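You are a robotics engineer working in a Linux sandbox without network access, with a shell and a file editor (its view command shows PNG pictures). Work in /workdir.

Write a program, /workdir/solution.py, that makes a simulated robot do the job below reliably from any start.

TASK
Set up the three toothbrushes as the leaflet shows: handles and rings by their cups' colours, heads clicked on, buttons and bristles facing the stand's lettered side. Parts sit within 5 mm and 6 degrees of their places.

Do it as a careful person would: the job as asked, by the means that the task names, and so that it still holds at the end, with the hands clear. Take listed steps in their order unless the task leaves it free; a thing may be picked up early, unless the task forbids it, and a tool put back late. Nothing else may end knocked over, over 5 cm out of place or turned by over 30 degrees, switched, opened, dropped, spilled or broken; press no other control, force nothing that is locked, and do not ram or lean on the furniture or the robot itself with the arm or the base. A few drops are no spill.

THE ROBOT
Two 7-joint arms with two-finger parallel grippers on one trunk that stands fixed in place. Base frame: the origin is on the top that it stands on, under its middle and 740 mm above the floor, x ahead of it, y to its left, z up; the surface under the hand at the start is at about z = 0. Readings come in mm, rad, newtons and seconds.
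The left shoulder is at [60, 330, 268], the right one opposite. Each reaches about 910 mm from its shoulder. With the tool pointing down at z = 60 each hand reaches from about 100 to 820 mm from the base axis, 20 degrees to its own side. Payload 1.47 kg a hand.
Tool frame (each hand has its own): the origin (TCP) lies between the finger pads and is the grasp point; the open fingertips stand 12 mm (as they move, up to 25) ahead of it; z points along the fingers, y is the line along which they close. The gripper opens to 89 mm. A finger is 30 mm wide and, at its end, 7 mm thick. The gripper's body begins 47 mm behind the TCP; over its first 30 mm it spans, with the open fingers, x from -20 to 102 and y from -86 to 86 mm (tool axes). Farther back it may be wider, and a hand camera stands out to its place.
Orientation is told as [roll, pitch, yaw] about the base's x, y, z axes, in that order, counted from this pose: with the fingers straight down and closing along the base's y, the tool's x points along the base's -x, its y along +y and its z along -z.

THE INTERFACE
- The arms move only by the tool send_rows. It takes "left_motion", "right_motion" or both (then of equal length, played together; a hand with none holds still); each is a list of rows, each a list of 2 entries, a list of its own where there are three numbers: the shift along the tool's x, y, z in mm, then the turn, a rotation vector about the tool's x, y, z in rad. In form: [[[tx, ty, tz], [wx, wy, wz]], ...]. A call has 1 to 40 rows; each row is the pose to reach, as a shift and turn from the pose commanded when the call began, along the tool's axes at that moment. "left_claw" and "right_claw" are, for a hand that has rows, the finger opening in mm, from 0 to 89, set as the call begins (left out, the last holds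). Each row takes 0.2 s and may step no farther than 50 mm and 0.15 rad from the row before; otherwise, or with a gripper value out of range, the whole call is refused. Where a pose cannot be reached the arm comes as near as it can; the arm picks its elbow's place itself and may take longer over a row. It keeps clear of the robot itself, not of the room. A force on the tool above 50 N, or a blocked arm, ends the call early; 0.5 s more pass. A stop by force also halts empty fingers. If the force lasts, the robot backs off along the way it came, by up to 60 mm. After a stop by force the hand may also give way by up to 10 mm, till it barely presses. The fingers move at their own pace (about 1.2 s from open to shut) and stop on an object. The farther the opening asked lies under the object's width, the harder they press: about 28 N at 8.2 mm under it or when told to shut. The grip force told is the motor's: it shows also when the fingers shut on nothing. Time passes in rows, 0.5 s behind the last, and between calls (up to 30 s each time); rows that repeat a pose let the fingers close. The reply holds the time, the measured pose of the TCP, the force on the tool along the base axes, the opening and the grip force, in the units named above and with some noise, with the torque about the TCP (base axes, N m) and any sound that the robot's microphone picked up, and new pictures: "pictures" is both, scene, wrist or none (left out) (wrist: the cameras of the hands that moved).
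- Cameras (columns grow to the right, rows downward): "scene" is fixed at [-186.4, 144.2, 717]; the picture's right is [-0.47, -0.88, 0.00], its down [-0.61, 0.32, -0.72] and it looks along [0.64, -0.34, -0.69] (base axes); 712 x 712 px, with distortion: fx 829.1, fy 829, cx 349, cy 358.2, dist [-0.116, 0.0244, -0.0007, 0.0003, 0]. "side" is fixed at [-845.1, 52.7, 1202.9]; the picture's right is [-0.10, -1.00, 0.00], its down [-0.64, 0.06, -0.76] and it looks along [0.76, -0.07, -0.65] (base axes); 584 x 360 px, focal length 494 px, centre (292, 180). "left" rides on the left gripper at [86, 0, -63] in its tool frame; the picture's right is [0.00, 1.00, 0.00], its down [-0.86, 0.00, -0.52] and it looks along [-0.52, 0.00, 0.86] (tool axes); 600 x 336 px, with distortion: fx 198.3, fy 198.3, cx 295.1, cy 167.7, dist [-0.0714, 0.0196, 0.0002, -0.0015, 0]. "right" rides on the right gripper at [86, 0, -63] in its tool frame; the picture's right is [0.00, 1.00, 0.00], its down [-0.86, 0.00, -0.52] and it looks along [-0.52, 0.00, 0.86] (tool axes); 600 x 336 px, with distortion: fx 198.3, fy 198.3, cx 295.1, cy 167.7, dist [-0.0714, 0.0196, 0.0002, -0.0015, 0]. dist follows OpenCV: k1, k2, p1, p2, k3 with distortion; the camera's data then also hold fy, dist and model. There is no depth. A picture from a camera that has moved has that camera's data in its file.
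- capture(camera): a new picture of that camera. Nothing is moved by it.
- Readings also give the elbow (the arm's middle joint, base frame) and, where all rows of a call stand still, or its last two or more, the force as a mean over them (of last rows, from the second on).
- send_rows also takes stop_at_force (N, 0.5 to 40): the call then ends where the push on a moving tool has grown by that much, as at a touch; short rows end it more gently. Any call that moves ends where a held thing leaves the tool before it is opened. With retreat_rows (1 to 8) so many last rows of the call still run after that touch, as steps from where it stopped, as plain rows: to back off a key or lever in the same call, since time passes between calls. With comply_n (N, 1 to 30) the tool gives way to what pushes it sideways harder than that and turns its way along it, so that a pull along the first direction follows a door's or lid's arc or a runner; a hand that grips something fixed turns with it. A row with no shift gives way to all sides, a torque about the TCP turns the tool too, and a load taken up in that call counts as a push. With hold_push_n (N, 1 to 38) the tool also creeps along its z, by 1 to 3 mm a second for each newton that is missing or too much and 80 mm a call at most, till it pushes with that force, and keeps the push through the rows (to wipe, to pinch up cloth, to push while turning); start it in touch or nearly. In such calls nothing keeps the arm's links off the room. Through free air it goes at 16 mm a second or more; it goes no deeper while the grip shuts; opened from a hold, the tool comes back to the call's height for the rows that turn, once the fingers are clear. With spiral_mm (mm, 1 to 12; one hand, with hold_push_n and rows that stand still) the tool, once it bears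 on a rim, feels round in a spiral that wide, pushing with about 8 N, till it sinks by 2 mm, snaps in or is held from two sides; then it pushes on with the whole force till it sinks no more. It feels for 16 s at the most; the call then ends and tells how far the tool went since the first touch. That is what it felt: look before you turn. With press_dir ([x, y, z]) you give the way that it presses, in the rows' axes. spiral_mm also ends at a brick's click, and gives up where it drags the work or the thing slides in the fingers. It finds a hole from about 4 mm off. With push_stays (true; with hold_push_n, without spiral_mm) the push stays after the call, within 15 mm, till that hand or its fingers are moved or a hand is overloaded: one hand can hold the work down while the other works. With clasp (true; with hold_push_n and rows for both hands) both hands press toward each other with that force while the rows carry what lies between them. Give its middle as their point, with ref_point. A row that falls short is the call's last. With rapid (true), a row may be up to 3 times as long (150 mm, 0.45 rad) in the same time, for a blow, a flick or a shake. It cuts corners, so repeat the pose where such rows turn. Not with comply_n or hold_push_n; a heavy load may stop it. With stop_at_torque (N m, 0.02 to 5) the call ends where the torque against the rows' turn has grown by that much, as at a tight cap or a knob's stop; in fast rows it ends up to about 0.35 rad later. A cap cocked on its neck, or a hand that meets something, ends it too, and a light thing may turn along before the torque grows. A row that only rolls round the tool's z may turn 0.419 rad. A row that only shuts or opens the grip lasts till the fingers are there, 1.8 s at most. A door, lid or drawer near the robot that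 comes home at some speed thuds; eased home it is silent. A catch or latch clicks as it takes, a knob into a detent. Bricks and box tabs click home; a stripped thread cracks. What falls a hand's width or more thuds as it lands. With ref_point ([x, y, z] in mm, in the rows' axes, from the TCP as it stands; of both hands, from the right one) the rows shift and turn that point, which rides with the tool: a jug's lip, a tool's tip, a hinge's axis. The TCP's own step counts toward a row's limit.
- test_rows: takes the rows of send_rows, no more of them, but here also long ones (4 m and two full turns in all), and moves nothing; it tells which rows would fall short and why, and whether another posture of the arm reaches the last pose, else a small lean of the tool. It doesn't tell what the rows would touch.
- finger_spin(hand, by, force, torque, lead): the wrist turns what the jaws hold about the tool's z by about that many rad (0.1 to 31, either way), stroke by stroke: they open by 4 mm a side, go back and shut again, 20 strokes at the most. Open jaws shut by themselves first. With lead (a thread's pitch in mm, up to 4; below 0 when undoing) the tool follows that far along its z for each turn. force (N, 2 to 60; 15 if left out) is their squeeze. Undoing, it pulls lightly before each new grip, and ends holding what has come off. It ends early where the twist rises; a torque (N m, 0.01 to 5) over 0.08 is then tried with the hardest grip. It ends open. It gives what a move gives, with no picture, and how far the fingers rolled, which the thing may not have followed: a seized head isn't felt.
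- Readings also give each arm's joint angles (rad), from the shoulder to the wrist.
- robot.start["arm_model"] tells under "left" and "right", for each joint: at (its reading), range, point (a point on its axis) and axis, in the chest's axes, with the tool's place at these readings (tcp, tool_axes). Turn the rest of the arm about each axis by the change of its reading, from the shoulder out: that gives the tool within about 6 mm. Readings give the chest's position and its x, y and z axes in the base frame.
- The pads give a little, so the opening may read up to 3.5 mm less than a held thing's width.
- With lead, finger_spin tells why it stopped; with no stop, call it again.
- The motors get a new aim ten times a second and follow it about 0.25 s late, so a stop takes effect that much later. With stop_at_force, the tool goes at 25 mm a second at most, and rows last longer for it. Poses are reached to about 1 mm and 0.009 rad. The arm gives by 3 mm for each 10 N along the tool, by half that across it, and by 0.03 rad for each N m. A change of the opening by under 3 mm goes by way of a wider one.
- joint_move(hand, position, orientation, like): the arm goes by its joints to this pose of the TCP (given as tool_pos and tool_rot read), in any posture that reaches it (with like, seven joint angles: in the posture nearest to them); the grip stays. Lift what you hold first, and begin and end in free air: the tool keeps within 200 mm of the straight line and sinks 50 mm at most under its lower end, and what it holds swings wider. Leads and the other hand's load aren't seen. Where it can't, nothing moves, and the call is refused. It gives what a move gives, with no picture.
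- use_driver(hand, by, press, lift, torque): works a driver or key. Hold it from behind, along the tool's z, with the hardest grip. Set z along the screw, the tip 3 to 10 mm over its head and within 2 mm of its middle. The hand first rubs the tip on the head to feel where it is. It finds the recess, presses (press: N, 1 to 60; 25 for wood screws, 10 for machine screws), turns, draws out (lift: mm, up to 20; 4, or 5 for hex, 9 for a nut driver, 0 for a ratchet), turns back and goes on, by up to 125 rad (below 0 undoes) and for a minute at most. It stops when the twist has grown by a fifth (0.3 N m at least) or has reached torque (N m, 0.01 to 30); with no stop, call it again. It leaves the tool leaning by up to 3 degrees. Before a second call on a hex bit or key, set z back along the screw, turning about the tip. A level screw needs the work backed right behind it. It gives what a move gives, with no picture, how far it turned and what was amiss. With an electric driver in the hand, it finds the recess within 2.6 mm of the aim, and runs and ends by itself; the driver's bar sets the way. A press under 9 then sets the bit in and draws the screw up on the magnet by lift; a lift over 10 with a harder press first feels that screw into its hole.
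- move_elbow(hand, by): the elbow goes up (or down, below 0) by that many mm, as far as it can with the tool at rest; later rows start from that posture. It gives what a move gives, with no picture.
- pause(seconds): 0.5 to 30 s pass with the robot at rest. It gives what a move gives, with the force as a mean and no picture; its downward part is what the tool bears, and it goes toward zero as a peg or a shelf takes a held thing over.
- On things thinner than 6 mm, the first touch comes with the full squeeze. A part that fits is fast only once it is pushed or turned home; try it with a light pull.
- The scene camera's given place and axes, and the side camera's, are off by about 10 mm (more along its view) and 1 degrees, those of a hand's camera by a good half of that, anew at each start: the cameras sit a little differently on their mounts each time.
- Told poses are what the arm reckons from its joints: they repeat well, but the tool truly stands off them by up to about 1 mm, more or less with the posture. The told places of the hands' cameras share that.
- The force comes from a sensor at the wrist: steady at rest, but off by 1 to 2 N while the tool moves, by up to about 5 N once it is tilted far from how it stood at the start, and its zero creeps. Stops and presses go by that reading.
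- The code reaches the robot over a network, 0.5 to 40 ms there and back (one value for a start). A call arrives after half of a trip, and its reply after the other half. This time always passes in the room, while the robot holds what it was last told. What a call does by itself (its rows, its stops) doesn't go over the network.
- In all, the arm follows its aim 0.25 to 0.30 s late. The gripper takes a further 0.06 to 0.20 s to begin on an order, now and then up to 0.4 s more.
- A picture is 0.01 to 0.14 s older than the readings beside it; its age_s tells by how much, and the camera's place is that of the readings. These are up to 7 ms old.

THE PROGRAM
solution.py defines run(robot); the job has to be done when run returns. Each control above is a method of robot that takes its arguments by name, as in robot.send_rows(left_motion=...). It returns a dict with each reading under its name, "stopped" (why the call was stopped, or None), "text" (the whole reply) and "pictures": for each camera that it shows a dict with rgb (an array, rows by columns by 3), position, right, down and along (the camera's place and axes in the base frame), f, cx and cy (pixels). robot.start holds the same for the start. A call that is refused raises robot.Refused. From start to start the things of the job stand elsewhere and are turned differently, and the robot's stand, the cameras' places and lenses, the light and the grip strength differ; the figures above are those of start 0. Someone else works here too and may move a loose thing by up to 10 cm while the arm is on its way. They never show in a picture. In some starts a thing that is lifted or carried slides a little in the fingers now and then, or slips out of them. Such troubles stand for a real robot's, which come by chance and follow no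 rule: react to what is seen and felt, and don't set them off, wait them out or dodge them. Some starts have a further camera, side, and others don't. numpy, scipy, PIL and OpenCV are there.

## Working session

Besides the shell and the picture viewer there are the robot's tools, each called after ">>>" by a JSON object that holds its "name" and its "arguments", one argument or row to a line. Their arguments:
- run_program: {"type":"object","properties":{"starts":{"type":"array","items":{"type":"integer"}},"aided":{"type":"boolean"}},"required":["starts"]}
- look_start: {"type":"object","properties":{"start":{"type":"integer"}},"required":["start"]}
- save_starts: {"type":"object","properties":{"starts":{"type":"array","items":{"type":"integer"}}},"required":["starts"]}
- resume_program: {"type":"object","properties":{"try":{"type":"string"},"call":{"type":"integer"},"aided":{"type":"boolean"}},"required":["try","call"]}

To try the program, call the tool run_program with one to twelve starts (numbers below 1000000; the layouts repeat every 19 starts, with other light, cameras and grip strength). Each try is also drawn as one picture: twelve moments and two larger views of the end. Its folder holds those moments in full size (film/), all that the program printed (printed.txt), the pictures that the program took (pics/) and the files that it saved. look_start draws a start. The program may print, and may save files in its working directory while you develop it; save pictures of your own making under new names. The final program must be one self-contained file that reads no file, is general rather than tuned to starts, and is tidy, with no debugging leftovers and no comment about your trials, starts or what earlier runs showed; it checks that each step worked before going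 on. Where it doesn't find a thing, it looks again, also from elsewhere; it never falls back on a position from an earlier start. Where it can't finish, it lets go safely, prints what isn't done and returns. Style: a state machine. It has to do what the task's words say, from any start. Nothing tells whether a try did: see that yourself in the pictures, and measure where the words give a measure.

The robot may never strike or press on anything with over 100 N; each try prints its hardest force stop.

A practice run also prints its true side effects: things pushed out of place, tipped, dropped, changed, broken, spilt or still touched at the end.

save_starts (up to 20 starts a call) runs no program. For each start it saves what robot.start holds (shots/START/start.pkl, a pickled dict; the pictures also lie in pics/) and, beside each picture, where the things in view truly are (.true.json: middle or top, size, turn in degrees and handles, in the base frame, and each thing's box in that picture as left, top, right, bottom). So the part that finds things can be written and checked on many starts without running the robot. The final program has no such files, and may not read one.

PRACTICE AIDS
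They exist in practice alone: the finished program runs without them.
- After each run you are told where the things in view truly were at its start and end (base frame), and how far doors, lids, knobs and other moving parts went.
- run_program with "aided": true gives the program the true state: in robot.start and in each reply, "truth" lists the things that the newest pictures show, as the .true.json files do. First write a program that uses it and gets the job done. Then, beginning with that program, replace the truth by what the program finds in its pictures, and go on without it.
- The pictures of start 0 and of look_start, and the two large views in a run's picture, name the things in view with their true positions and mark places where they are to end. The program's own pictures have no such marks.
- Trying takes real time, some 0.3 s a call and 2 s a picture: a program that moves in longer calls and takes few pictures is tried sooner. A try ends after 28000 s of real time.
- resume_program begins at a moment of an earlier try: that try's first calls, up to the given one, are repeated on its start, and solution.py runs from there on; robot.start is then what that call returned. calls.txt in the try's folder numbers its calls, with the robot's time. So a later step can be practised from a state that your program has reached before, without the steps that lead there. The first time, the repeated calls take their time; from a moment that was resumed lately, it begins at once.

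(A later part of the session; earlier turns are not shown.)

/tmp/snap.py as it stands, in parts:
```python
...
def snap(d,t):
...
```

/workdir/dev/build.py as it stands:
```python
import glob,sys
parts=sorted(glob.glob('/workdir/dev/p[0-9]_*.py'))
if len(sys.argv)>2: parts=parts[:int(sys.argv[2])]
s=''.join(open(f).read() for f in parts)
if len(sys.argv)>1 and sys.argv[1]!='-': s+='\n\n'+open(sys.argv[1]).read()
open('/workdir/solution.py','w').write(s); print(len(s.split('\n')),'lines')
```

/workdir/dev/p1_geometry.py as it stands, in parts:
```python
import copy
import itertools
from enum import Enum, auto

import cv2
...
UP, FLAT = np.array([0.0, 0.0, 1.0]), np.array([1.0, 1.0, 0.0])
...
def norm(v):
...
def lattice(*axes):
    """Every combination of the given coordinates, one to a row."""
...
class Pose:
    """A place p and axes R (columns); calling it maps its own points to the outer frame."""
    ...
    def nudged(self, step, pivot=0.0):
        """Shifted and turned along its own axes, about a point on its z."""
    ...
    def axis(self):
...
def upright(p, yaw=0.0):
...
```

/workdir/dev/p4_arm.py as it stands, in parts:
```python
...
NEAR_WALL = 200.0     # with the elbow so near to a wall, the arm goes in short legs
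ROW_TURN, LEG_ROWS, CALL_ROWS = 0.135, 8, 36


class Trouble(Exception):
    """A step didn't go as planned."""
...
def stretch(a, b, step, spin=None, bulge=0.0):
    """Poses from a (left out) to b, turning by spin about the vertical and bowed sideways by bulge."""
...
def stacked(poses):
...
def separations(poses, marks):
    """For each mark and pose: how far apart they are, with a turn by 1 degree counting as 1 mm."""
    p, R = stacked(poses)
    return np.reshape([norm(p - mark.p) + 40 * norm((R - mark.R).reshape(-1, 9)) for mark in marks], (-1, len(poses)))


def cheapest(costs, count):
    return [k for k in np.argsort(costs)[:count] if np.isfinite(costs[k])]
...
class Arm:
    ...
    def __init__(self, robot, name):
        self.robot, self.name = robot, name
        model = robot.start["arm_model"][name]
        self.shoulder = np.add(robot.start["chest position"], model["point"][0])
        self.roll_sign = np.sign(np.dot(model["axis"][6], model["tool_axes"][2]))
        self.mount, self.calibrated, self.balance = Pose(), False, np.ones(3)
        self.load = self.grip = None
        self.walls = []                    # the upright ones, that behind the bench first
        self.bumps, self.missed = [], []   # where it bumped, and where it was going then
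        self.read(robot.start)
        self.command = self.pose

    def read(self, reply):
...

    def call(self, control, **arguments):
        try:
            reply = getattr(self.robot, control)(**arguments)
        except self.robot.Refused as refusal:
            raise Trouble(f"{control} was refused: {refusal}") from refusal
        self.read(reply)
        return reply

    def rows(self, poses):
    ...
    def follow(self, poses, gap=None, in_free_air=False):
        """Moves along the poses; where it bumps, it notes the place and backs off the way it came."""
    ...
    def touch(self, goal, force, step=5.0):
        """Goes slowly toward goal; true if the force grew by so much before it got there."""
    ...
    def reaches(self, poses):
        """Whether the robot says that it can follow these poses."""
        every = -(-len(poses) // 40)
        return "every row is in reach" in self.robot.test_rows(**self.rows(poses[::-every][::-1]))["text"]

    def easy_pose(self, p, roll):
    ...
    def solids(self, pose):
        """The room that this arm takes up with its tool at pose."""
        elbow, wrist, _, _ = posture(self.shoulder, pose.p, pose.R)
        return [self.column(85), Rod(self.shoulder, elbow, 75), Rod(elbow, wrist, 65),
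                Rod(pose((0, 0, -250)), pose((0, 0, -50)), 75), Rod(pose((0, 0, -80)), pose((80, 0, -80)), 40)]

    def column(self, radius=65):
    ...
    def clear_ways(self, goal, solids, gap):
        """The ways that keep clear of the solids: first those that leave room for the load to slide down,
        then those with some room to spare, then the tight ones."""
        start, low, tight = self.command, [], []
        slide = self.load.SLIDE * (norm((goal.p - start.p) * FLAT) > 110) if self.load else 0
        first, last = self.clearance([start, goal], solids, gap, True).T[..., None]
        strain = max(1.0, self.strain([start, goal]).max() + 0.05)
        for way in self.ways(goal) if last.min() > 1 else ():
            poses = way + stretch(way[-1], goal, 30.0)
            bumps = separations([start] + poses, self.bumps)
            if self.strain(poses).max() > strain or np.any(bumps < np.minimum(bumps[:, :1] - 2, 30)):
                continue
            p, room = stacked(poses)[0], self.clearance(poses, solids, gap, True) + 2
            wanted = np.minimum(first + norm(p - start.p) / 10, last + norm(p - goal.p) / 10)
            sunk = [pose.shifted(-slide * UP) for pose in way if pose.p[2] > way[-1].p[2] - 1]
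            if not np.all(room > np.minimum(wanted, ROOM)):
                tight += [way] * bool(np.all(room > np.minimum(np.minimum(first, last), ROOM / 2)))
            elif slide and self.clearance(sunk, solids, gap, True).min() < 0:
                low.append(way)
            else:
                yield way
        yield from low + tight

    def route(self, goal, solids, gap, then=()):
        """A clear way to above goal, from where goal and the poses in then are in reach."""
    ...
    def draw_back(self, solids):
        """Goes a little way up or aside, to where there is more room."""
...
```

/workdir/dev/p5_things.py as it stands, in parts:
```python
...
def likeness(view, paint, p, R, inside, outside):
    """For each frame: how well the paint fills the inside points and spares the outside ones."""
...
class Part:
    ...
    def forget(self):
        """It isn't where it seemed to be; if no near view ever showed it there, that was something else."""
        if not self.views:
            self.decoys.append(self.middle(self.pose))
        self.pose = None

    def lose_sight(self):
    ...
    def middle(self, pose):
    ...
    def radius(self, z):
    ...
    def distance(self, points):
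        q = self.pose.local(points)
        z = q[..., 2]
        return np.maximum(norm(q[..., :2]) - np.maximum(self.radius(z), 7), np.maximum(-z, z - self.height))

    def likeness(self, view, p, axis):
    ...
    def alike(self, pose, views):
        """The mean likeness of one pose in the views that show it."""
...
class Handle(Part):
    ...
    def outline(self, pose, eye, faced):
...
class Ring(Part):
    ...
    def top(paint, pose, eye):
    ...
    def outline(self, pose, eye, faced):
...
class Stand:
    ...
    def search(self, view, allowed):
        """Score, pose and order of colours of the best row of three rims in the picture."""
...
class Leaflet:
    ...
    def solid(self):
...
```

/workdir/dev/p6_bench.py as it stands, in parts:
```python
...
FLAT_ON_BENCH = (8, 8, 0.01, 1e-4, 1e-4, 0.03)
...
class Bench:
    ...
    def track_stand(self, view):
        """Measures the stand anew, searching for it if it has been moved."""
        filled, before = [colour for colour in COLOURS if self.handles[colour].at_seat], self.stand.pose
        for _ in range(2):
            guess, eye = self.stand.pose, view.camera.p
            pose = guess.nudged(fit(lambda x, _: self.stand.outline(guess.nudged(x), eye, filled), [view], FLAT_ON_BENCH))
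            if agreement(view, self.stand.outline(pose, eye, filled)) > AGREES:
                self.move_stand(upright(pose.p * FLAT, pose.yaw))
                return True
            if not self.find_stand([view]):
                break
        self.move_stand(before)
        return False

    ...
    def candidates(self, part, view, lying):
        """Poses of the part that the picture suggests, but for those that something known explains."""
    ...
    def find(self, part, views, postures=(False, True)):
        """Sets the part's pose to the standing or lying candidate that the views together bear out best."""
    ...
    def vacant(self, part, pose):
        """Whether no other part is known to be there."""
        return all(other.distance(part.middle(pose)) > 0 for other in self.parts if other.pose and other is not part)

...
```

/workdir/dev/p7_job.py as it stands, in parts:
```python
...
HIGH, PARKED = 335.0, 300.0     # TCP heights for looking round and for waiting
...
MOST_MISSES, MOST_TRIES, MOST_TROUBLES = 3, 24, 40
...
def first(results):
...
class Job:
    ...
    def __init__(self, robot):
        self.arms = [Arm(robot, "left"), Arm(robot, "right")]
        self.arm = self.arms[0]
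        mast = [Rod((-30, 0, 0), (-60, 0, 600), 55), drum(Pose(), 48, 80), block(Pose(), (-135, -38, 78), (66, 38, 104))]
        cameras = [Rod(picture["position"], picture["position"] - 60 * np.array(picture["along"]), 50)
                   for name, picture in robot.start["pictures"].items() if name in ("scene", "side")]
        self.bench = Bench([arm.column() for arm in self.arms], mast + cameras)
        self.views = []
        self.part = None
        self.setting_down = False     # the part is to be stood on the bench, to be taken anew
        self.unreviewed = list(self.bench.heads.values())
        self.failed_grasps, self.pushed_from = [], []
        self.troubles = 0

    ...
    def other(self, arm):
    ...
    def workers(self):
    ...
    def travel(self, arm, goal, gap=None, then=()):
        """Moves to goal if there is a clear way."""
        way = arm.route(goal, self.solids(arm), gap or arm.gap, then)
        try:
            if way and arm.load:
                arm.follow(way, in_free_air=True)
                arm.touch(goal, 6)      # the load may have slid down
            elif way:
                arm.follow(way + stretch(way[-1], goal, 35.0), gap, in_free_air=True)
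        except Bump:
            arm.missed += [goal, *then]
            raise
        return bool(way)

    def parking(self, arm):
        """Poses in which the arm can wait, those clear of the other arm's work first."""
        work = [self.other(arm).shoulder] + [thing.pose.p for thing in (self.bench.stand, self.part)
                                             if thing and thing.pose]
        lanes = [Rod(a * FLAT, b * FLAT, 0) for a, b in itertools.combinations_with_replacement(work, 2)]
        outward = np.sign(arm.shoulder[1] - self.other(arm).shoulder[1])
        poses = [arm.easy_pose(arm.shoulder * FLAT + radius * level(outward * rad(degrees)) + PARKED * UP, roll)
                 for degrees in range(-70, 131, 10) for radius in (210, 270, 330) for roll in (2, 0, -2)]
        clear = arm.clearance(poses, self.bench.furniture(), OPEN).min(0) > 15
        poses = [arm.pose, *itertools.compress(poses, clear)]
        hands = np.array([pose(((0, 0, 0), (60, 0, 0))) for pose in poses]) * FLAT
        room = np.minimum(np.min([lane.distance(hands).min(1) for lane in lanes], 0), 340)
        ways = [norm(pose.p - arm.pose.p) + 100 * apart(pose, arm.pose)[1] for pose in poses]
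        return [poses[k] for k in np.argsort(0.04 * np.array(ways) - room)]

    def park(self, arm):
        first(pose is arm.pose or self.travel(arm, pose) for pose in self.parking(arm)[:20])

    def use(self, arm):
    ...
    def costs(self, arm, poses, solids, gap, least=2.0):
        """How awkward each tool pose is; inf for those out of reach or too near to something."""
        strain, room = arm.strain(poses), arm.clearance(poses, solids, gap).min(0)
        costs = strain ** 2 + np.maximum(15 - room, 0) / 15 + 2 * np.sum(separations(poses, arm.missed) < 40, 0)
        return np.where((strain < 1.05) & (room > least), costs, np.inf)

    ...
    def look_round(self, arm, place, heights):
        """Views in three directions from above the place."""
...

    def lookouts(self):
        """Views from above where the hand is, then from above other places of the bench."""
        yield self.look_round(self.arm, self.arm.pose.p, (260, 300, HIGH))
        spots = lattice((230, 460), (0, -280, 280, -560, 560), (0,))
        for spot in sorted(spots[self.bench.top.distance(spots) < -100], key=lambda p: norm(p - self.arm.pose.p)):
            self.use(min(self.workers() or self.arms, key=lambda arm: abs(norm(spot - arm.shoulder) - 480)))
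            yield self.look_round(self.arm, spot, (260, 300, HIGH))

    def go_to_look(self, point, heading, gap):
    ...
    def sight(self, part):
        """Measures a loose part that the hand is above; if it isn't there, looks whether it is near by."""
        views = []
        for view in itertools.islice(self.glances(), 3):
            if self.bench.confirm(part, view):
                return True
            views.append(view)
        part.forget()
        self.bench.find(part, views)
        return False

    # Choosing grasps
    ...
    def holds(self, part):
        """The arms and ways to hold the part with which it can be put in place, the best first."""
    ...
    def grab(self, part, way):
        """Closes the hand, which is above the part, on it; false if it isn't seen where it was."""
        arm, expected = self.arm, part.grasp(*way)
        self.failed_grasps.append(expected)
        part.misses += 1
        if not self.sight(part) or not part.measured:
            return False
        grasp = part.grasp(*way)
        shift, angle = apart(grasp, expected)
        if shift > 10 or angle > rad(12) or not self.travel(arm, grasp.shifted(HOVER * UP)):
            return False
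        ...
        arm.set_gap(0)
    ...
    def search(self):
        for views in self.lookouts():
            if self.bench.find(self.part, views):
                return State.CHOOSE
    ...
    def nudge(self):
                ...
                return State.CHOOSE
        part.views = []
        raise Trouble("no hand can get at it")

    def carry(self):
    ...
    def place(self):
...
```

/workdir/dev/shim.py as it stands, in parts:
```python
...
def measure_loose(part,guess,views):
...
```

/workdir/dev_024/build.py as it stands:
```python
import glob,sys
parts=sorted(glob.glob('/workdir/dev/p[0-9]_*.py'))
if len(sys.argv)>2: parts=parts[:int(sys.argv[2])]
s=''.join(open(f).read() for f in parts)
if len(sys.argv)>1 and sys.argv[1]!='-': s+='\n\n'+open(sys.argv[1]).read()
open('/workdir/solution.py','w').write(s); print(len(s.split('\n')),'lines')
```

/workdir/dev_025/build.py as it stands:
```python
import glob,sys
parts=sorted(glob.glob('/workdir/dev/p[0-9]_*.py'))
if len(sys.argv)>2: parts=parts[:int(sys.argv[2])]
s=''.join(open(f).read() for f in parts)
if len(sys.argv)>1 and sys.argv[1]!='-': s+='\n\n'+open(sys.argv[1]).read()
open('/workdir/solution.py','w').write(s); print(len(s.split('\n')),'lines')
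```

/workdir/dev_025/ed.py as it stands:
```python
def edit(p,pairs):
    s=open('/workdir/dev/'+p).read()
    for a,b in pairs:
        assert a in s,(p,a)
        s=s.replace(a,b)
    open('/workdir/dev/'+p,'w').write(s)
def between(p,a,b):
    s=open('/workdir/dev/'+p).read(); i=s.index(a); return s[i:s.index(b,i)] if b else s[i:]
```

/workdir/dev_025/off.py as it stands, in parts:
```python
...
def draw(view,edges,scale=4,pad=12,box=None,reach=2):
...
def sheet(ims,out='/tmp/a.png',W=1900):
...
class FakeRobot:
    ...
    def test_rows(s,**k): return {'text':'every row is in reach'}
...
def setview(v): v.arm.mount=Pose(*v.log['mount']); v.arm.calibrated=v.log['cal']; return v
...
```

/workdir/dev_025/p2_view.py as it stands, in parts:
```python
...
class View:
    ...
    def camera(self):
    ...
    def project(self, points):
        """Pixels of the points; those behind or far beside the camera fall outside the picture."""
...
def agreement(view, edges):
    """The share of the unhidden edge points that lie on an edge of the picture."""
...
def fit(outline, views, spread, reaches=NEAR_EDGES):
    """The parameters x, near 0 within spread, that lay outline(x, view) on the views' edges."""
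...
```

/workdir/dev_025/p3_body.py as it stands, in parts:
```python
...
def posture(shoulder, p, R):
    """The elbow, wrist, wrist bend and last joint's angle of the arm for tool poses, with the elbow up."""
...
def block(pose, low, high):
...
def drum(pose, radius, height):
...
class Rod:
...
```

View /tmp/a.png

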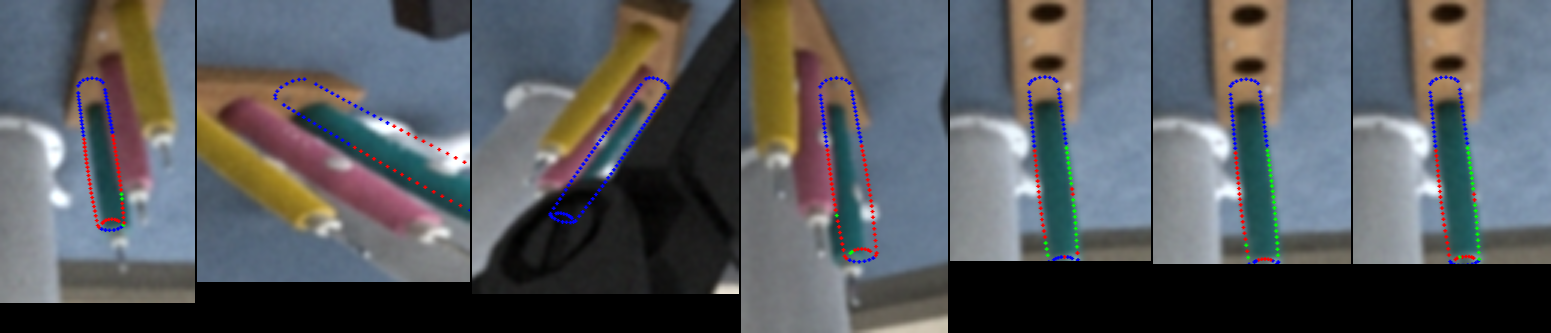

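```bash
cd /workdir; cat dev/p2_view.py | sed -n 1,110p
```

```text
# ----------------------------------------------------------------------------
# Pictures and model fitting
# ----------------------------------------------------------------------------

NEAR_EDGES = (6, 4, 2.5, 2)     # how far (pixels) an edge is sought in each round of a fit
BENCH_RGB = np.array([84.0, 100.0, 118.0])
# Mixes of red, green and blue in which each paint stands out from its surroundings.
CHANNELS = {"pink": (1, -2, 1), "yellow": (0, 1, -1), "teal": (-1, 1, 0), "blue": (-1, 0, 1)}
# Ranges of hue (degrees), saturation and value of each paint.
PAINTS = {"pink": ((305, 0.19, 45), (360, 1, 999)), "yellow": ((39, 0.36, 45), (75, 1, 999)),
          "teal": ((160, 0.25, 28), (195, 1, 999)), "blue": ((196, 0.47, 45), (235, 1, 999)),
          "wood": ((12, 0.38, 45), (38, 1, 999)), "bench": ((192, 0.17, 45), (235, 0.5, 190)),
          "white": ((0, 0, 105), (360, 0.17, 999)), "grey": ((0, 0, 60), (360, 0.24, 999))}


class View:
    """A picture of a hand camera, with the tool's pose and opening at that moment."""

    def __init__(self, picture, arm):
        self.arm, self.tool, self.gap = arm, arm.pose, arm.gap
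        axes = np.column_stack([picture[k] for k in ("right", "down", "along")])
        self.told = Pose(picture["position"], Rotation.from_matrix(axes).as_matrix())
        self.focal = np.array([picture["f"], picture.get("fy", picture["f"])], float)
        self.centre = np.array([picture["cx"], picture["cy"]], float)
        self.dist = np.array(picture.get("dist", np.zeros(5)), float)
        rgb = cv2.GaussianBlur(picture["rgb"].astype(np.float32), (0, 0), 0.6)
        # Colours are balanced on the bench's top, which is what looks blue beside the palest things.
        pale = rgb.min(2) * (rgb.max(2) < 250)
        red, green, blue = (rgb / np.median(rgb[pale >= np.percentile(pale, 97)], axis=0)).transpose(2, 0, 1)
        bench = (blue > 1.2 * red) & (blue > 1.03 * green) & (green > red) & (rgb[..., 1] > 45)
        if bench.mean() > 0.05:
            arm.balance = BENCH_RGB / np.median(rgb[bench], axis=0)
        self.rgb = rgb * arm.balance.astype(np.float32)
        self.hsv = cv2.cvtColor(self.rgb, cv2.COLOR_RGB2HSV)

    @property
    def camera(self):
        return self.told @ self.arm.mount

    def project(self, points):
        """Pixels of the points; those behind or far beside the camera fall outside the picture."""
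        q = self.camera.local(points)
        x, y = np.moveaxis(np.clip(q[..., :2] / np.maximum(q[..., 2:], 1e-3), -3, 3), -1, 0)
        k1, k2, p1, p2, k3 = self.dist
        r2 = x * x + y * y
        gain = 1 + r2 * (k1 + r2 * (k2 + r2 * k3))
        uv = np.stack([x * gain + 2 * p1 * x * y + p2 * (r2 + 2 * x * x),
                       y * gain + 2 * p2 * x * y + p1 * (r2 + 2 * y * y)], -1)
        return np.where(q[..., 2:] > 1, uv * self.focal + self.centre, -1e3)

    def rays(self, pixels):
        matrix = np.array([[self.focal[0], 0, self.centre[0]], [0, self.focal[1], self.centre[1]], [0, 0, 1]])
        xy = cv2.undistortPoints(pixels[:, None].astype(float), matrix, self.dist)[:, 0] if len(pixels) else pixels
        return unit(np.column_stack([xy, np.ones(len(xy))]) @ self.camera.R.T)

    def channel(self, name):
        if name == "white":
            return 2 * self.rgb.min(2) - self.rgb.max(2)
        return 400 * (self.rgb @ np.array(CHANNELS[name], np.float32)) / (self.rgb.sum(2) + 60)

    def paint(self, name):
        """1 where the picture has this paint, else 0."""
        return cv2.inRange(self.hsv, *PAINTS[name]).astype(np.float32) / 255

    def open_area(self):
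        """1 where the hand's own fingers don't hide the scene."""
        area = np.ones(self.rgb.shape[:2], np.float32)
        for low, high in finger_boxes(self.gap):
            corners = self.project(self.tool(lattice(*zip(low, high))))
            cv2.fillConvexPoly(area, cv2.convexHull(np.round(corners).astype(np.int32)), 0)
        return area if self.arm.calibrated else cv2.erode(area, np.ones((31, 31)))

    def share(self, paint, points):
        """The share of each row of points that shows this paint; nan where many are hidden."""
        pixels = self.project(points)
        shown = sample(self.open_area(), pixels)
        share = np.sum(sample(self.paint(paint), pixels) * shown, -1) / np.maximum(shown.sum(-1), 1e-3)
        return np.where(shown.mean(-1) > 0.7, share, np.nan)

    def painted(self, paint, z, most, allowed):
        """Up to so many allowed places on the level z that show this paint."""
        rays, eye = self.rays(np.argwhere(self.paint(paint) * self.open_area())[:, ::-1]), self.camera.p
        rays = rays[rays[:, 2] < -0.3]
        places = eye + rays * (z - eye[2]) / rays[:, 2:]
        places = places[::len(places) // 20000 + 1]
        places = places[allowed(places)]
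        return places[::len(places) // most + 1]


def sample(image, pixels):
    """The image's values at the pixels; 0 outside."""
    flat = pixels.reshape(-1, 2).astype(np.float32)
    rows = np.pad(flat, ((0, 256 - len(flat) % 256), (0, 0))).reshape(-1, 256, 2)
    return cv2.remap(image, rows, None, cv2.INTER_LINEAR).ravel()[:len(flat)].reshape(pixels.shape[:-1])


class Edge:
    """A model's edge: points along it, and beside each a point on the side where the channel is high."""

    def __init__(self, channel, points, beside, valid=True):
        self.channel, self.points, self.beside = channel, points, beside
        self.valid = np.broadcast_to(valid, len(points))


def around(pose, radius, z, angles):
    return pose(level(angles) * np.asarray(radius, float)[..., None] + np.asarray(z, float)[..., None] * UP)
```

```bash
cd /workdir; cat > /tmp/e.py <<'EOF'
exec(open('/tmp/snap.py').read())
J,V=snap('runs/032_start43',100); p=J.bench.handles['teal']; b=J.bench; T=p.pose; print(T.p,b.leaflet.pose.p,b.leaflet.solid().distance(T(np.array([[0,0,0],[0,0,100.]]))))
ims=[]
for k in range(14):
    v=setview(V[k]); px=v.project(T(np.array([[0,0,100.]])))[0]
    if not (0<px[0]<600 and 0<px[1]<336): continue
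    print(k,p.likeness(v,T.p[None],T.axis[None]),agreement(v,p.outline(T,v.camera.p,False)))
    ims.append(draw(v,p.outline(T,v.camera.p,False),2,40))
sheet(ims)
EOF
python3 /tmp/e.py 2>&1 | tail -22
```

```text
[501.19 -36.64  -0.  ] [462.65 -36.83   0.  ] [ 0.   25.03]
0 [0.18] 0.1511627906976744
1 [0.] 0.38372093023255816
2 [0.07] 0.05813953488372093
3 [nan] 0.0
4 [0.12] 0.1511627906976744
8 [nan] 0.08333333333333333
9 [0.19] 0.09302325581395349
10 [nan] 0.0
13 [0.23] 0.10465116279069768
```

View /tmp/a.png

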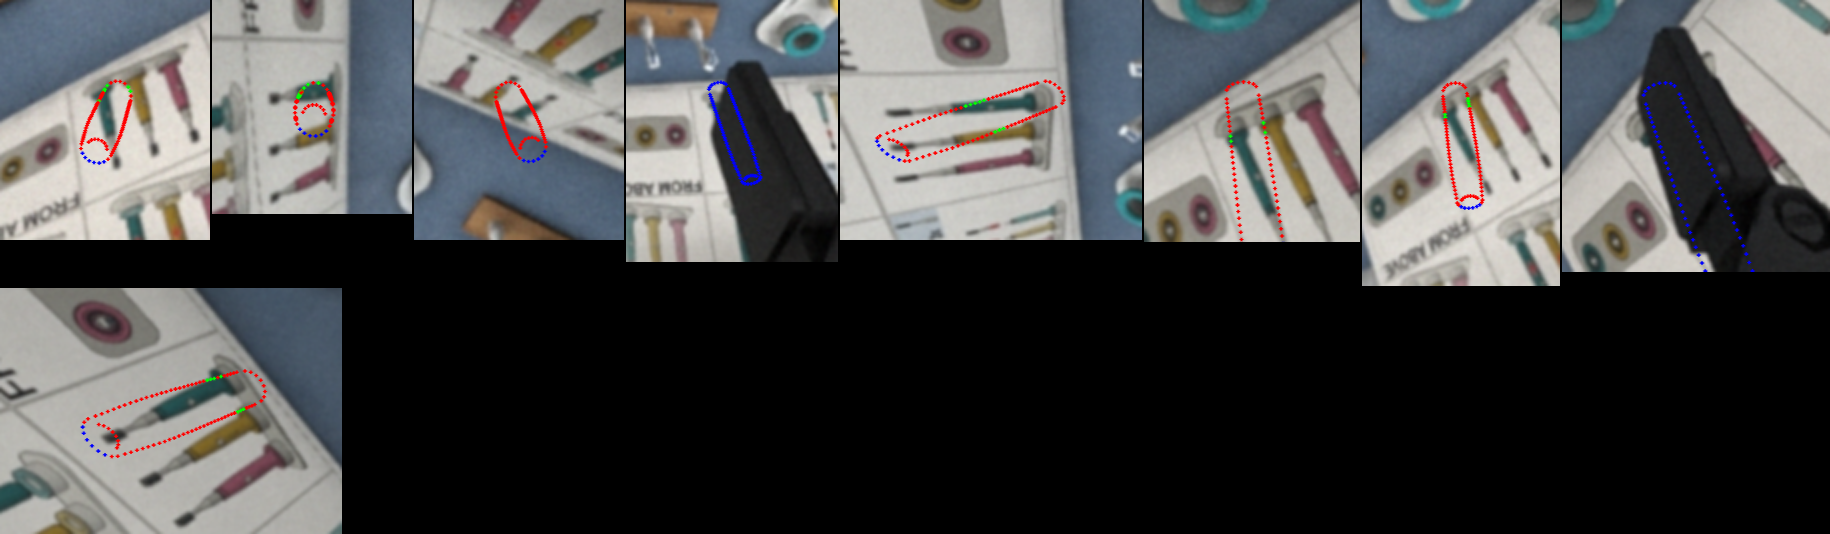

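```bash
cd /workdir; cat > /tmp/e.py <<'EOF'
exec(open('/tmp/snap.py').read())
J,V=snap('runs/032_start43',100); p=J.bench.handles['teal']; b=J.bench; p.pose=None
for q in b.parts[3:]: q.pose=None
views=[setview(v) for v in V[:14]]
for v in V[14:16]: setview(v)
print([(a.name,a.mount.p) for a in J.arms])
poses=[pose for view in views for pose in b.candidates(p,view,False)]
P,R=stacked(poses); sc=np.array([p.likeness(v,P,R[...,2]) for v in views]); sup=np.nansum(np.clip(sc,0,1)**2,0)/(np.isfinite(sc).sum(0)+.5)
for k in np.argsort(-sup)[:10]:
    cl=[views[j] for j in np.argsort(-sc[:,k])[:3] if sc[j,k]>.3]; pose,a=measure_loose(p,upright(P[k]),cl)
    print(P[k].round(),sup[k].round(2),sc[:,k],'->',pose.p.round(),round(a,2),round(p.alike(pose,views),2))
EOF
python3 /tmp/e.py 2>&1 | tail -12
```

```text
[('left', array([-3.43, -2.3 , 12.26])), ('right', array([0., 0., 0.]))]
[ 71. 203.   5.] 0.35 [ nan 0.83  nan  nan  nan  nan  nan  nan  nan  nan  nan  nan  nan 0.44] -> [ 73. 196.   5.] 0.48 0.52
[ 75. 213.   5.] 0.26 [ nan 0.16  nan  nan  nan  nan  nan  nan  nan  nan  nan  nan  nan 0.8 ] -> [ 83. 209.   5.] 0.63 0.37
[ 48. 215.   5.] 0.21 [  nan  0.72   nan   nan   nan   nan   nan   nan   nan   nan   nan   nan   nan -0.25] -> [ 44. 213.   5.] 0.4 0.15
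[ 95. 188.   5.] 0.19 [ nan 0.55  nan  nan  nan  nan  nan  nan  nan  nan  nan  nan  nan 0.41] -> [ 94. 191.   5.] 0.33 0.49
[ 60. 236.   5.] 0.18 [  nan -0.25   nan   nan   nan   nan   nan   nan   nan   nan   nan   nan   nan  0.66] -> [ 63. 239.   5.] 0.44 0.15
[ 16. 235.   0.] 0.16 [ nan 0.64  nan  nan  nan  nan  nan  nan  nan  nan  nan  nan  nan 0.  ] -> [ 10. 233.  -0.] 0.47 0.23
[ 85. 186.   5.] 0.16 [ nan 0.37  nan  nan  nan  nan  nan  nan  nan  nan  nan  nan  nan 0.51] -> [ 75. 194.   5.] 0.5 0.52
[ 25. 230.   5.] 0.15 [  nan  0.62   nan   nan   nan   nan   nan   nan   nan   nan   nan   nan   nan -0.04] -> [ 21. 227.   5.] 0.42 0.25
[508. -40.   0.] 0.15 [0.23 0.9  0.09  nan 0.15  nan  nan  nan  nan 0.16  nan  nan  nan 0.24] -> [501. -37.  -0.] 0.63 0.14
[ 45. 256.   5.] 0.12 [ nan 0.    nan  nan  nan  nan  nan  nan  nan  nan  nan  nan  nan 0.54] -> [ 49. 261.   5.] 0.42 0.25
```

```bash
cd /workdir; cp -r dev dev_032; cat > /tmp/ed1.py <<'EOF'
exec(open('/workdir/dev/ed.py').read())
edit('p1_geometry.py',[("import itertools\n","import itertools\nimport re\n")])
edit('p5_things.py',[
("""        return np.maximum(norm(q[..., :2]) - np.maximum(self.radius(z), 7), np.maximum(-z, z - self.height))""",
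 """        return np.maximum(norm(q[..., :2]) - np.clip(self.radius(z), 7, self.girth), np.maximum(-z, z - self.height))"""),
("""            self.decoys.append(self.middle(self.pose))
        self.pose = None
""","""            self.decoys.append(self.middle(self.pose))
        self.pose, self.misses = None, 0
"""),
])
edit('p4_arm.py',[
("ROW_TURN, LEG_ROWS, CALL_ROWS = 0.135, 8, 36\n","ROW_TURN, LEG_ROWS, CALL_ROWS = 0.135, 8, 36\nMOST_REFUSALS = 60    # so many ways are asked about in vain before an arm counts as unable to move\n"),
("""        self.bumps, self.missed = [], []   # where it bumped, and where it was going then
""","""        self.bumps, self.missed = [], []   # where it bumped, and where it was going then
        self.refused, self.hemmed_in = [], False    # these hold till an arm moves
"""),
("""    def call(self, control, **arguments):
        try:
""","""    def try_anew(self):
        self.refused, self.hemmed_in = [], False

    def call(self, control, **arguments):
        self.try_anew()
        try:
"""),
("""        \"\"\"Whether the robot says that it can follow these poses.\"\"\"
        every = -(-len(poses) // 40)
        return "every row is in reach" in self.robot.test_rows(**self.rows(poses[::-every][::-1]))["text"]
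""","""        \"\"\"Whether the robot says that it can follow these poses; notes the first that it can't get to.\"\"\"
        if len(self.refused) > MOST_REFUSALS:
            return False
        poses = poses[::-1 - (len(poses) - 1) // 40][::-1]
        text = self.robot.test_rows(**self.rows(poses))["text"]
        if "every row is in reach" in text:
            return True
        row = re.search(r"row (\\d+)", text)
        self.refused.append(poses[int(row[1]) - 1 if row else -1])
        return False
"""),
("""        elbow, wrist, _, _ = posture(self.shoulder, pose.p, pose.R)
        return [self.column(85)""","""        elbow, wrist, _, _ = posture(self.shoulder, pose.p, pose.R)
        elbow = self.elbow if pose is self.pose else elbow
        return [self.column(85)"""),
("bumps = separations([start] + poses, self.bumps)","bumps = separations([start] + poses, self.bumps + self.refused)"),
])
edit('p6_bench.py',[
("""        \"\"\"Whether no other part is known to be there.\"\"\"
        return all(""","""        \"\"\"Whether neither the leaflet nor another part is known to be there.\"\"\"
        if self.leaflet and self.leaflet.solid().distance(pose.p + 10 * UP) < -8:
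            return False
        return all("""),
])
edit('p7_job.py',[
("""        way = arm.route(goal, self.solids(arm), gap or arm.gap, then)
        try:
            if way and arm.load:
                arm.follow(way, in_free_air=True)
                arm.touch(goal, 6)      # the load may have slid down
            elif way:
                arm.follow(way + stretch(way[-1], goal, 35.0), gap, in_free_air=True)
        except Bump:
            arm.missed += [goal, *then]
            raise
        return bool(way)
""","""        way = arm.route(goal, self.solids(arm), gap or arm.gap, then)
        if not way:
            return False
        self.other(arm).try_anew()
        try:
            if arm.load:
                arm.follow(way, in_free_air=True)
                arm.touch(goal, 6)      # the load may have slid down
            else:
                arm.follow(way + stretch(way[-1], goal, 35.0), gap, in_free_air=True)
        except Bump:
            arm.missed += [goal, *then]
            raise
        return True
"""),
("for radius in (210, 270, 330) for roll","for radius in (210, 270, 330, 390) for roll"),
("""        hands = np.array([pose(((0, 0, 0), (60, 0, 0))) for pose in poses]) * FLAT
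        room = np.minimum(np.min([lane.distance(hands).min(1) for lane in lanes], 0), 340)
""","""        p, R = stacked(poses)
        corners = np.array([p, p + 60 * R[..., 0], posture(arm.shoulder, p, R)[0]]) * FLAT
        fingers, camera, elbow = np.min([lane.distance(corners) for lane in lanes], 0)
        room = np.minimum(np.minimum(fingers, camera), 340) + np.minimum(elbow, 280) / 2
"""),
("""        first(pose is arm.pose or self.travel(arm, pose) for pose in self.parking(arm)[:20])
""","""        \"\"\"Takes the arm out of the other's way; where it can't go straight there, it first draws back.\"\"\"
        for _ in range(0 if arm.hemmed_in else 3):
            if any(pose is arm.pose or self.travel(arm, pose) for pose in self.parking(arm)[:24]):
                return
            arm.draw_back(self.solids(arm))
        arm.hemmed_in = True
"""),
("""        costs = strain ** 2 + np.maximum(15 - room, 0) / 15 + 2 * np.sum(separations(poses, arm.missed) < 40, 0)
""","""        crowding = np.maximum(260 - norm((stacked(poses)[0] - self.other(arm).shoulder) * FLAT), 0) / 130
        costs = strain ** 2 + np.maximum(15 - room, 0) / 15 + crowding
        costs += 2 * np.sum(separations(poses, arm.missed) < 40, 0)
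"""),
("""    def lookouts(self):
        \"\"\"Views from above where the hand is, then from above other places of the bench.\"\"\"
        yield self.look_round(self.arm, self.arm.pose.p, (260, 300, HIGH))
        spots = lattice((230, 460), (0, -280, 280, -560, 560), (0,))
        for spot in sorted(spots[self.bench.top.distance(spots) < -100], key=lambda p: norm(p - self.arm.pose.p)):
            self.use(min(self.workers() or self.arms, key=lambda arm: abs(norm(spot - arm.shoulder) - 480)))
            yield self.look_round(self.arm, spot, (260, 300, HIGH))
""","""    def lookouts(self, skip=0):
        \"\"\"Views from above where the hand is, then from above other places; so many are left for the end.\"\"\"
        here, spots = self.arm.pose.p, lattice((230, 460), (0, -280, 280, -560, 560), (0,))
        spots = sorted(spots[self.bench.top.distance(spots) < -100], key=lambda spot: norm(spot - here))
        lookouts = [(self.arm, here)]
        for spot in spots:
            arm = min(self.workers() or self.arms, key=lambda arm: abs(norm(spot - arm.shoulder) - 480))
            lookouts.append((arm, spot))
        for arm, spot in lookouts[skip:] + lookouts[:skip]:
            yield self.look_round(arm if spot is here else self.use(arm), spot, (260, 300, HIGH))
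"""),
("""        for views in self.lookouts():
            if self.bench.find(self.part, views):""","""        for views in self.lookouts(len(self.part.decoys)):
            if self.bench.find(self.part, views):"""),
("""        part.forget()
        raise Trouble("no hand can look at it")

    def pick""","""        part.misses += 1
        if part.misses > 1:
            part.forget()
        raise Trouble("no hand can look at it")

    def pick"""),
("""        part.views = []
        raise Trouble("no hand can get at it")""","""        part.views = []
        part.tries += MOST_TRIES // 8
        raise Trouble("no hand can get at it")"""),
])
EOF
python3 /tmp/ed1.py; python3 -c "
for n in (1,5,40,41,80,81,120):
    p=list(range(n)); q=p[::-1-(n-1)//40][::-1]; print(n,len(q),q[0],q[-1])"
```

```text
1 1 0 0
5 5 0 4
40 40 0 39
41 21 0 40
80 40 1 79
81 27 2 80
120 40 2 119
```

```bash
cd /workdir; python3 dev/build.py -; awk 'length>120{print FILENAME": "FNR": "length}' dev/p[0-9]_*.py; python3 - <<'EOF'
import ast,re
s=open('/workdir/solution.py').read(); t=ast.parse(s)
names=set()
for n in ast.walk(t):
    if isinstance(n,(ast.FunctionDef,ast.ClassDef)): names.add(n.name)
    if isinstance(n,ast.Name) and isinstance(n.ctx,ast.Store) and n.id.isupper(): names.add(n.id)
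    if isinstance(n,ast.Attribute) and isinstance(n.ctx,ast.Store): names.add(n.attr)
print([n for n in names if len(re.findall(r'\b'+n+r'\b',s))<2])
print(len(s.split('\n')))
EOF
sed -n 1,30p solution.py; python3 -m pyflakes solution.py 2>&1 | head; sed -n 110,201p dev/p2_view.py
```

```text
1959 lines
dev/p6_bench.py: 180: 122
dev/p7_job.py: 46: 121
['__call__', 'nudge', '__matmul__', 'survey', 'recover', 'pick', 'adjust', 'inspect', 'locate']
1959
import copy
import itertools
import re
from enum import Enum, auto

import cv2
import numpy as np
from scipy.spatial.transform import Rotation

UP, FLAT = np.array([0.0, 0.0, 1.0]), np.array([1.0, 1.0, 0.0])
TOOL_DOWN = np.diag([-1.0, 1.0, -1.0])
COLOURS = ("yellow", "pink", "teal")


# ----------------------------------------------------------------------------
# Geometry (mm and rad, base frame unless said otherwise)
# ----------------------------------------------------------------------------

def rad(degrees):
    return np.radians(degrees)


def wrap(angle):
    return (angle + np.pi) % (2 * np.pi) - np.pi


def norm(v):
    return np.sqrt(np.einsum("...i,...i", v, v))


python3.13: No module named pyflakes

def arc(channel, pose, radius, z, middle, half, count, hole=False, rise=0.0):
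    """Part of a circle about the pose's z, painted inside (outside for a hole) and toward rise."""
    angles = middle + np.linspace(-half, half, count)
    return Edge(channel, around(pose, radius, z, angles),
                around(pose, radius + (0.5 if hole else -0.5), z + rise, angles))


def line(channel, pose, a, b, toward, count, valid=True):
    """A straight edge from a to b in the pose's frame, painted toward that side."""
    points = np.linspace(a, b, count)
    return Edge(channel, pose(points), pose(points + 0.5 * np.array(toward)), valid)


def flanks(channel, pose, profile, heights, eye):
    """The two sides of a turned body's outline; profile lists (z, radius)."""
    z, r = np.transpose(profile)
    radius = np.interp(heights, z, r)
    slope = np.interp(heights + 0.5, z, r) - np.interp(heights - 0.5, z, r)
    eye = pose.local(eye)
    cosine = (radius + slope * (eye[2] - heights)) / max(norm(eye[:2]), 1.0)
    offset = np.arccos(np.clip(cosine, -0.99, 0.99))
    return [Edge(channel, around(pose, radius, heights, a), around(pose, radius - 0.5, heights, a),
                 np.abs(cosine) < 0.8) for a in (bearing(eye) + offset, bearing(eye) - offset)]


def end_arc(channel, pose, radius, z, outward, eye, count=12, half=1.25):
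    """The arc that closes a turned body's outline at its upper (outward 1) or lower (-1) end."""
    eye = pose.local(eye)
    face_seen = (eye[2] - z) * outward > 0
    return arc(channel, pose, radius, z, bearing(eye) + np.pi * face_seen, half, count, rise=-0.5 * outward)


def find_edges(view, edges, reach):
    """For each edge point: the picture's edge near it, its normal, and a weight (0 for none, nan if hidden)."""
    steps = np.arange(-reach - 1, reach + 1.01, 0.5)
    middles = steps[2:-2]
    area, channels, found = view.open_area(), {}, []
    for edge in edges:
        if edge.channel not in channels:
            channels[edge.channel] = view.channel(edge.channel)
        pixels = view.project(edge.points)
        normal = unit(np.gradient(pixels, axis=0))[:, ::-1] * (1, -1)
        normal *= np.sign(np.sum(normal * (pixels - view.project(edge.beside)), 1))[:, None]
        values = sample(channels[edge.channel], pixels[:, None] + normal[:, None] * steps[:, None])
        fall = (values[:, :-4] + values[:, 1:-3] - values[:, 3:-1] - values[:, 4:]) / 3
        best = np.argmax(fall * (1 - 0.4 * (middles / reach) ** 2), 1)
        inner = np.clip(best, 1, len(middles) - 2)
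        before, peak, after = (fall[np.arange(len(best)), inner + k] for k in (-1, 0, 1))
        shift = middles[inner] + 0.25 * np.clip((after - before) / np.maximum(2 * peak - before - after, 1e-3), -2, 2)
        weight = np.where((best == inner) & (peak > 4), np.minimum(peak / 15, 1), 0)
        shown = edge.valid & (sample(area, pixels + normal) > 0.9) & (sample(area, pixels) > 0.9)
        found.append((pixels + normal * shift[:, None], normal, np.where(shown, weight, np.nan)))
    return [np.concatenate(column) for column in zip(*found)]


def agreement(view, edges):
    """The share of the unhidden edge points that lie on an edge of the picture."""
    target, _, weight = find_edges(view, edges, 2.5)
    near = norm(target - view.project(np.concatenate([edge.points for edge in edges]))) < 1.6
    shown = np.isfinite(weight)
    return np.sum(near & (np.nan_to_num(weight) > 0)) / max(shown.sum(), 0.25 * len(shown))


def fit(outline, views, spread, reaches=NEAR_EDGES):
    """The parameters x, near 0 within spread, that lay outline(x, view) on the views' edges."""
    spread = np.array(spread, float)
    x = np.zeros(len(spread))
    for reach in reaches:
        found = [find_edges(view, outline(x, view), reach) for view in views]
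        target, normal, weight = (np.concatenate(column) for column in zip(*found))

        def misses(at):
            pixels = [view.project(np.concatenate([e.points for e in outline(at, view)])) for view in views]
            return np.sum((np.concatenate(pixels) - target) * normal, 1)

        miss = misses(x)
        slopes = np.column_stack([(misses(x + step) - miss) * 100 for step in np.diag(spread / 100)])
        for scale in (reach / 2, reach / 4, reach / 5):
            trust = np.nan_to_num(weight) / (1 + (miss / scale) ** 2)
            step = np.linalg.solve(slopes.T * trust @ slopes + np.eye(len(x)), -slopes.T * trust @ miss - x / spread)
            x, miss = x + step * spread, miss + slopes @ step
    return x


def best_apart(scores, places, least, apart, most):
    """Indices of the best scores over least whose places lie apart from each other."""
    scores, chosen = np.nan_to_num(scores, nan=-1.0), []
    while len(chosen) < most and len(scores) and scores.max() > least:
        chosen.append(np.argmax(scores))
        scores = np.where(norm(places - places[chosen[-1]]) < apart, -1.0, scores)
    return chosen
```

```bash
cd /workdir; cat > /tmp/ed2.py <<'EOF'
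exec(open('/workdir/dev/ed.py').read())
edit('p1_geometry.py',[("import copy\n",'''"""Sets up three toothbrushes on their charging stand: all handles, then all rings, then all heads.

The hand cameras map the bench and are calibrated on the stand. Each part is found by fitting a model of its
outline to the pictures, measured again in the fingers, lowered by feel, and inspected in its place. What has
been moved or has fallen is searched for, stood up and taken anew. Job, at the end, is the state machine.
"""

import copy
''')])
edit('p6_bench.py',[("""            pose = guess.nudged(fit(lambda x, _: self.stand.outline(guess.nudged(x), eye, filled), [view], FLAT_ON_BENCH))
""","""            x = fit(lambda x, _: self.stand.outline(guess.nudged(x), eye, filled), [view], FLAT_ON_BENCH)
            pose = guess.nudged(x)
""")])
edit('p7_job.py',[("""        mast = [Rod((-30, 0, 0), (-60, 0, 600), 55), drum(Pose(), 48, 80), block(Pose(), (-135, -38, 78), (66, 38, 104))]
""","""        mast = [Rod((-30, 0, 0), (-60, 0, 600), 55), drum(Pose(), 48, 80),
                block(Pose(), (-135, -38, 78), (66, 38, 104))]
""")])
EOF
python3 /tmp/ed2.py; python3 dev/build.py -; cat dev/sum.sh; ls runs/032_start44; cat > /tmp/e.py <<'EOF'
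exec(open('/tmp/snap.py').read())
for d,t in (('runs/032_start34',916),('runs/032_start40',671)):
    J,V=snap(d,t); p=J.part=J.bench.heads['yellow']; J.setting_down=False; print(len(J.holds(p)),[(a.name,np.degrees(w[:2]).round().tolist()) for a,w in J.holds(p)[:3]])
    for a in J.arms: print([(q.p.round().tolist()) for q in J.parking(a)[:3]])
J,V=snap('runs/032_start39',505); print([(q.p.round().tolist()) for q in J.parking(J.arms[0])[:5]])
g=J.lookouts(2)
EOF
python3 /tmp/e.py
```

```text
1968 lines
#!/bin/bash
# troubles, grasps and low agreements of runs
for d in "$@"; do echo "== $d"; grep -v '^\.\.\.\.' $d/printed.txt | grep -E '^[a-z]+( \(.*\))?:|^Not done|^The three|^pictures|a=0\.[0-5]|push False|mount|! .*(stopped|reach|thud)|Error|Traceback' | cut -c1-170 | uniq; done
calls.txt
elb.pkl
film
film.png
log.pkl
pics
printed.txt
snaps.pkl
solution.py
why.pkl
20 [('left', [0.0, 0.0]), ('right', [0.0, 0.0]), ('left', [0.0, 12.0])]
[[233.0, 537.0, 300.0], [313.0, 542.0, 300.0], [195.0, 564.0, 300.0]]
[[257.0, -402.0, 300.0], [257.0, -402.0, 300.0], [242.0, -435.0, 300.0]]
12 [('right', [0.0, 0.0]), ('right', [0.0, -12.0]), ('right', [0.0, 12.0])]
[[326.0, 284.0, 300.0], [326.0, 283.0, 300.0], [370.0, 217.0, 300.0]]
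[[359.0, -581.0, 300.0], [313.0, -542.0, 300.0], [272.0, -583.0, 300.0]]
[[234.0, 537.0, 300.0], [313.0, 542.0, 300.0], [398.0, 525.0, 300.0], [398.0, 525.0, 300.0], [267.0, 504.0, 300.0]]
```

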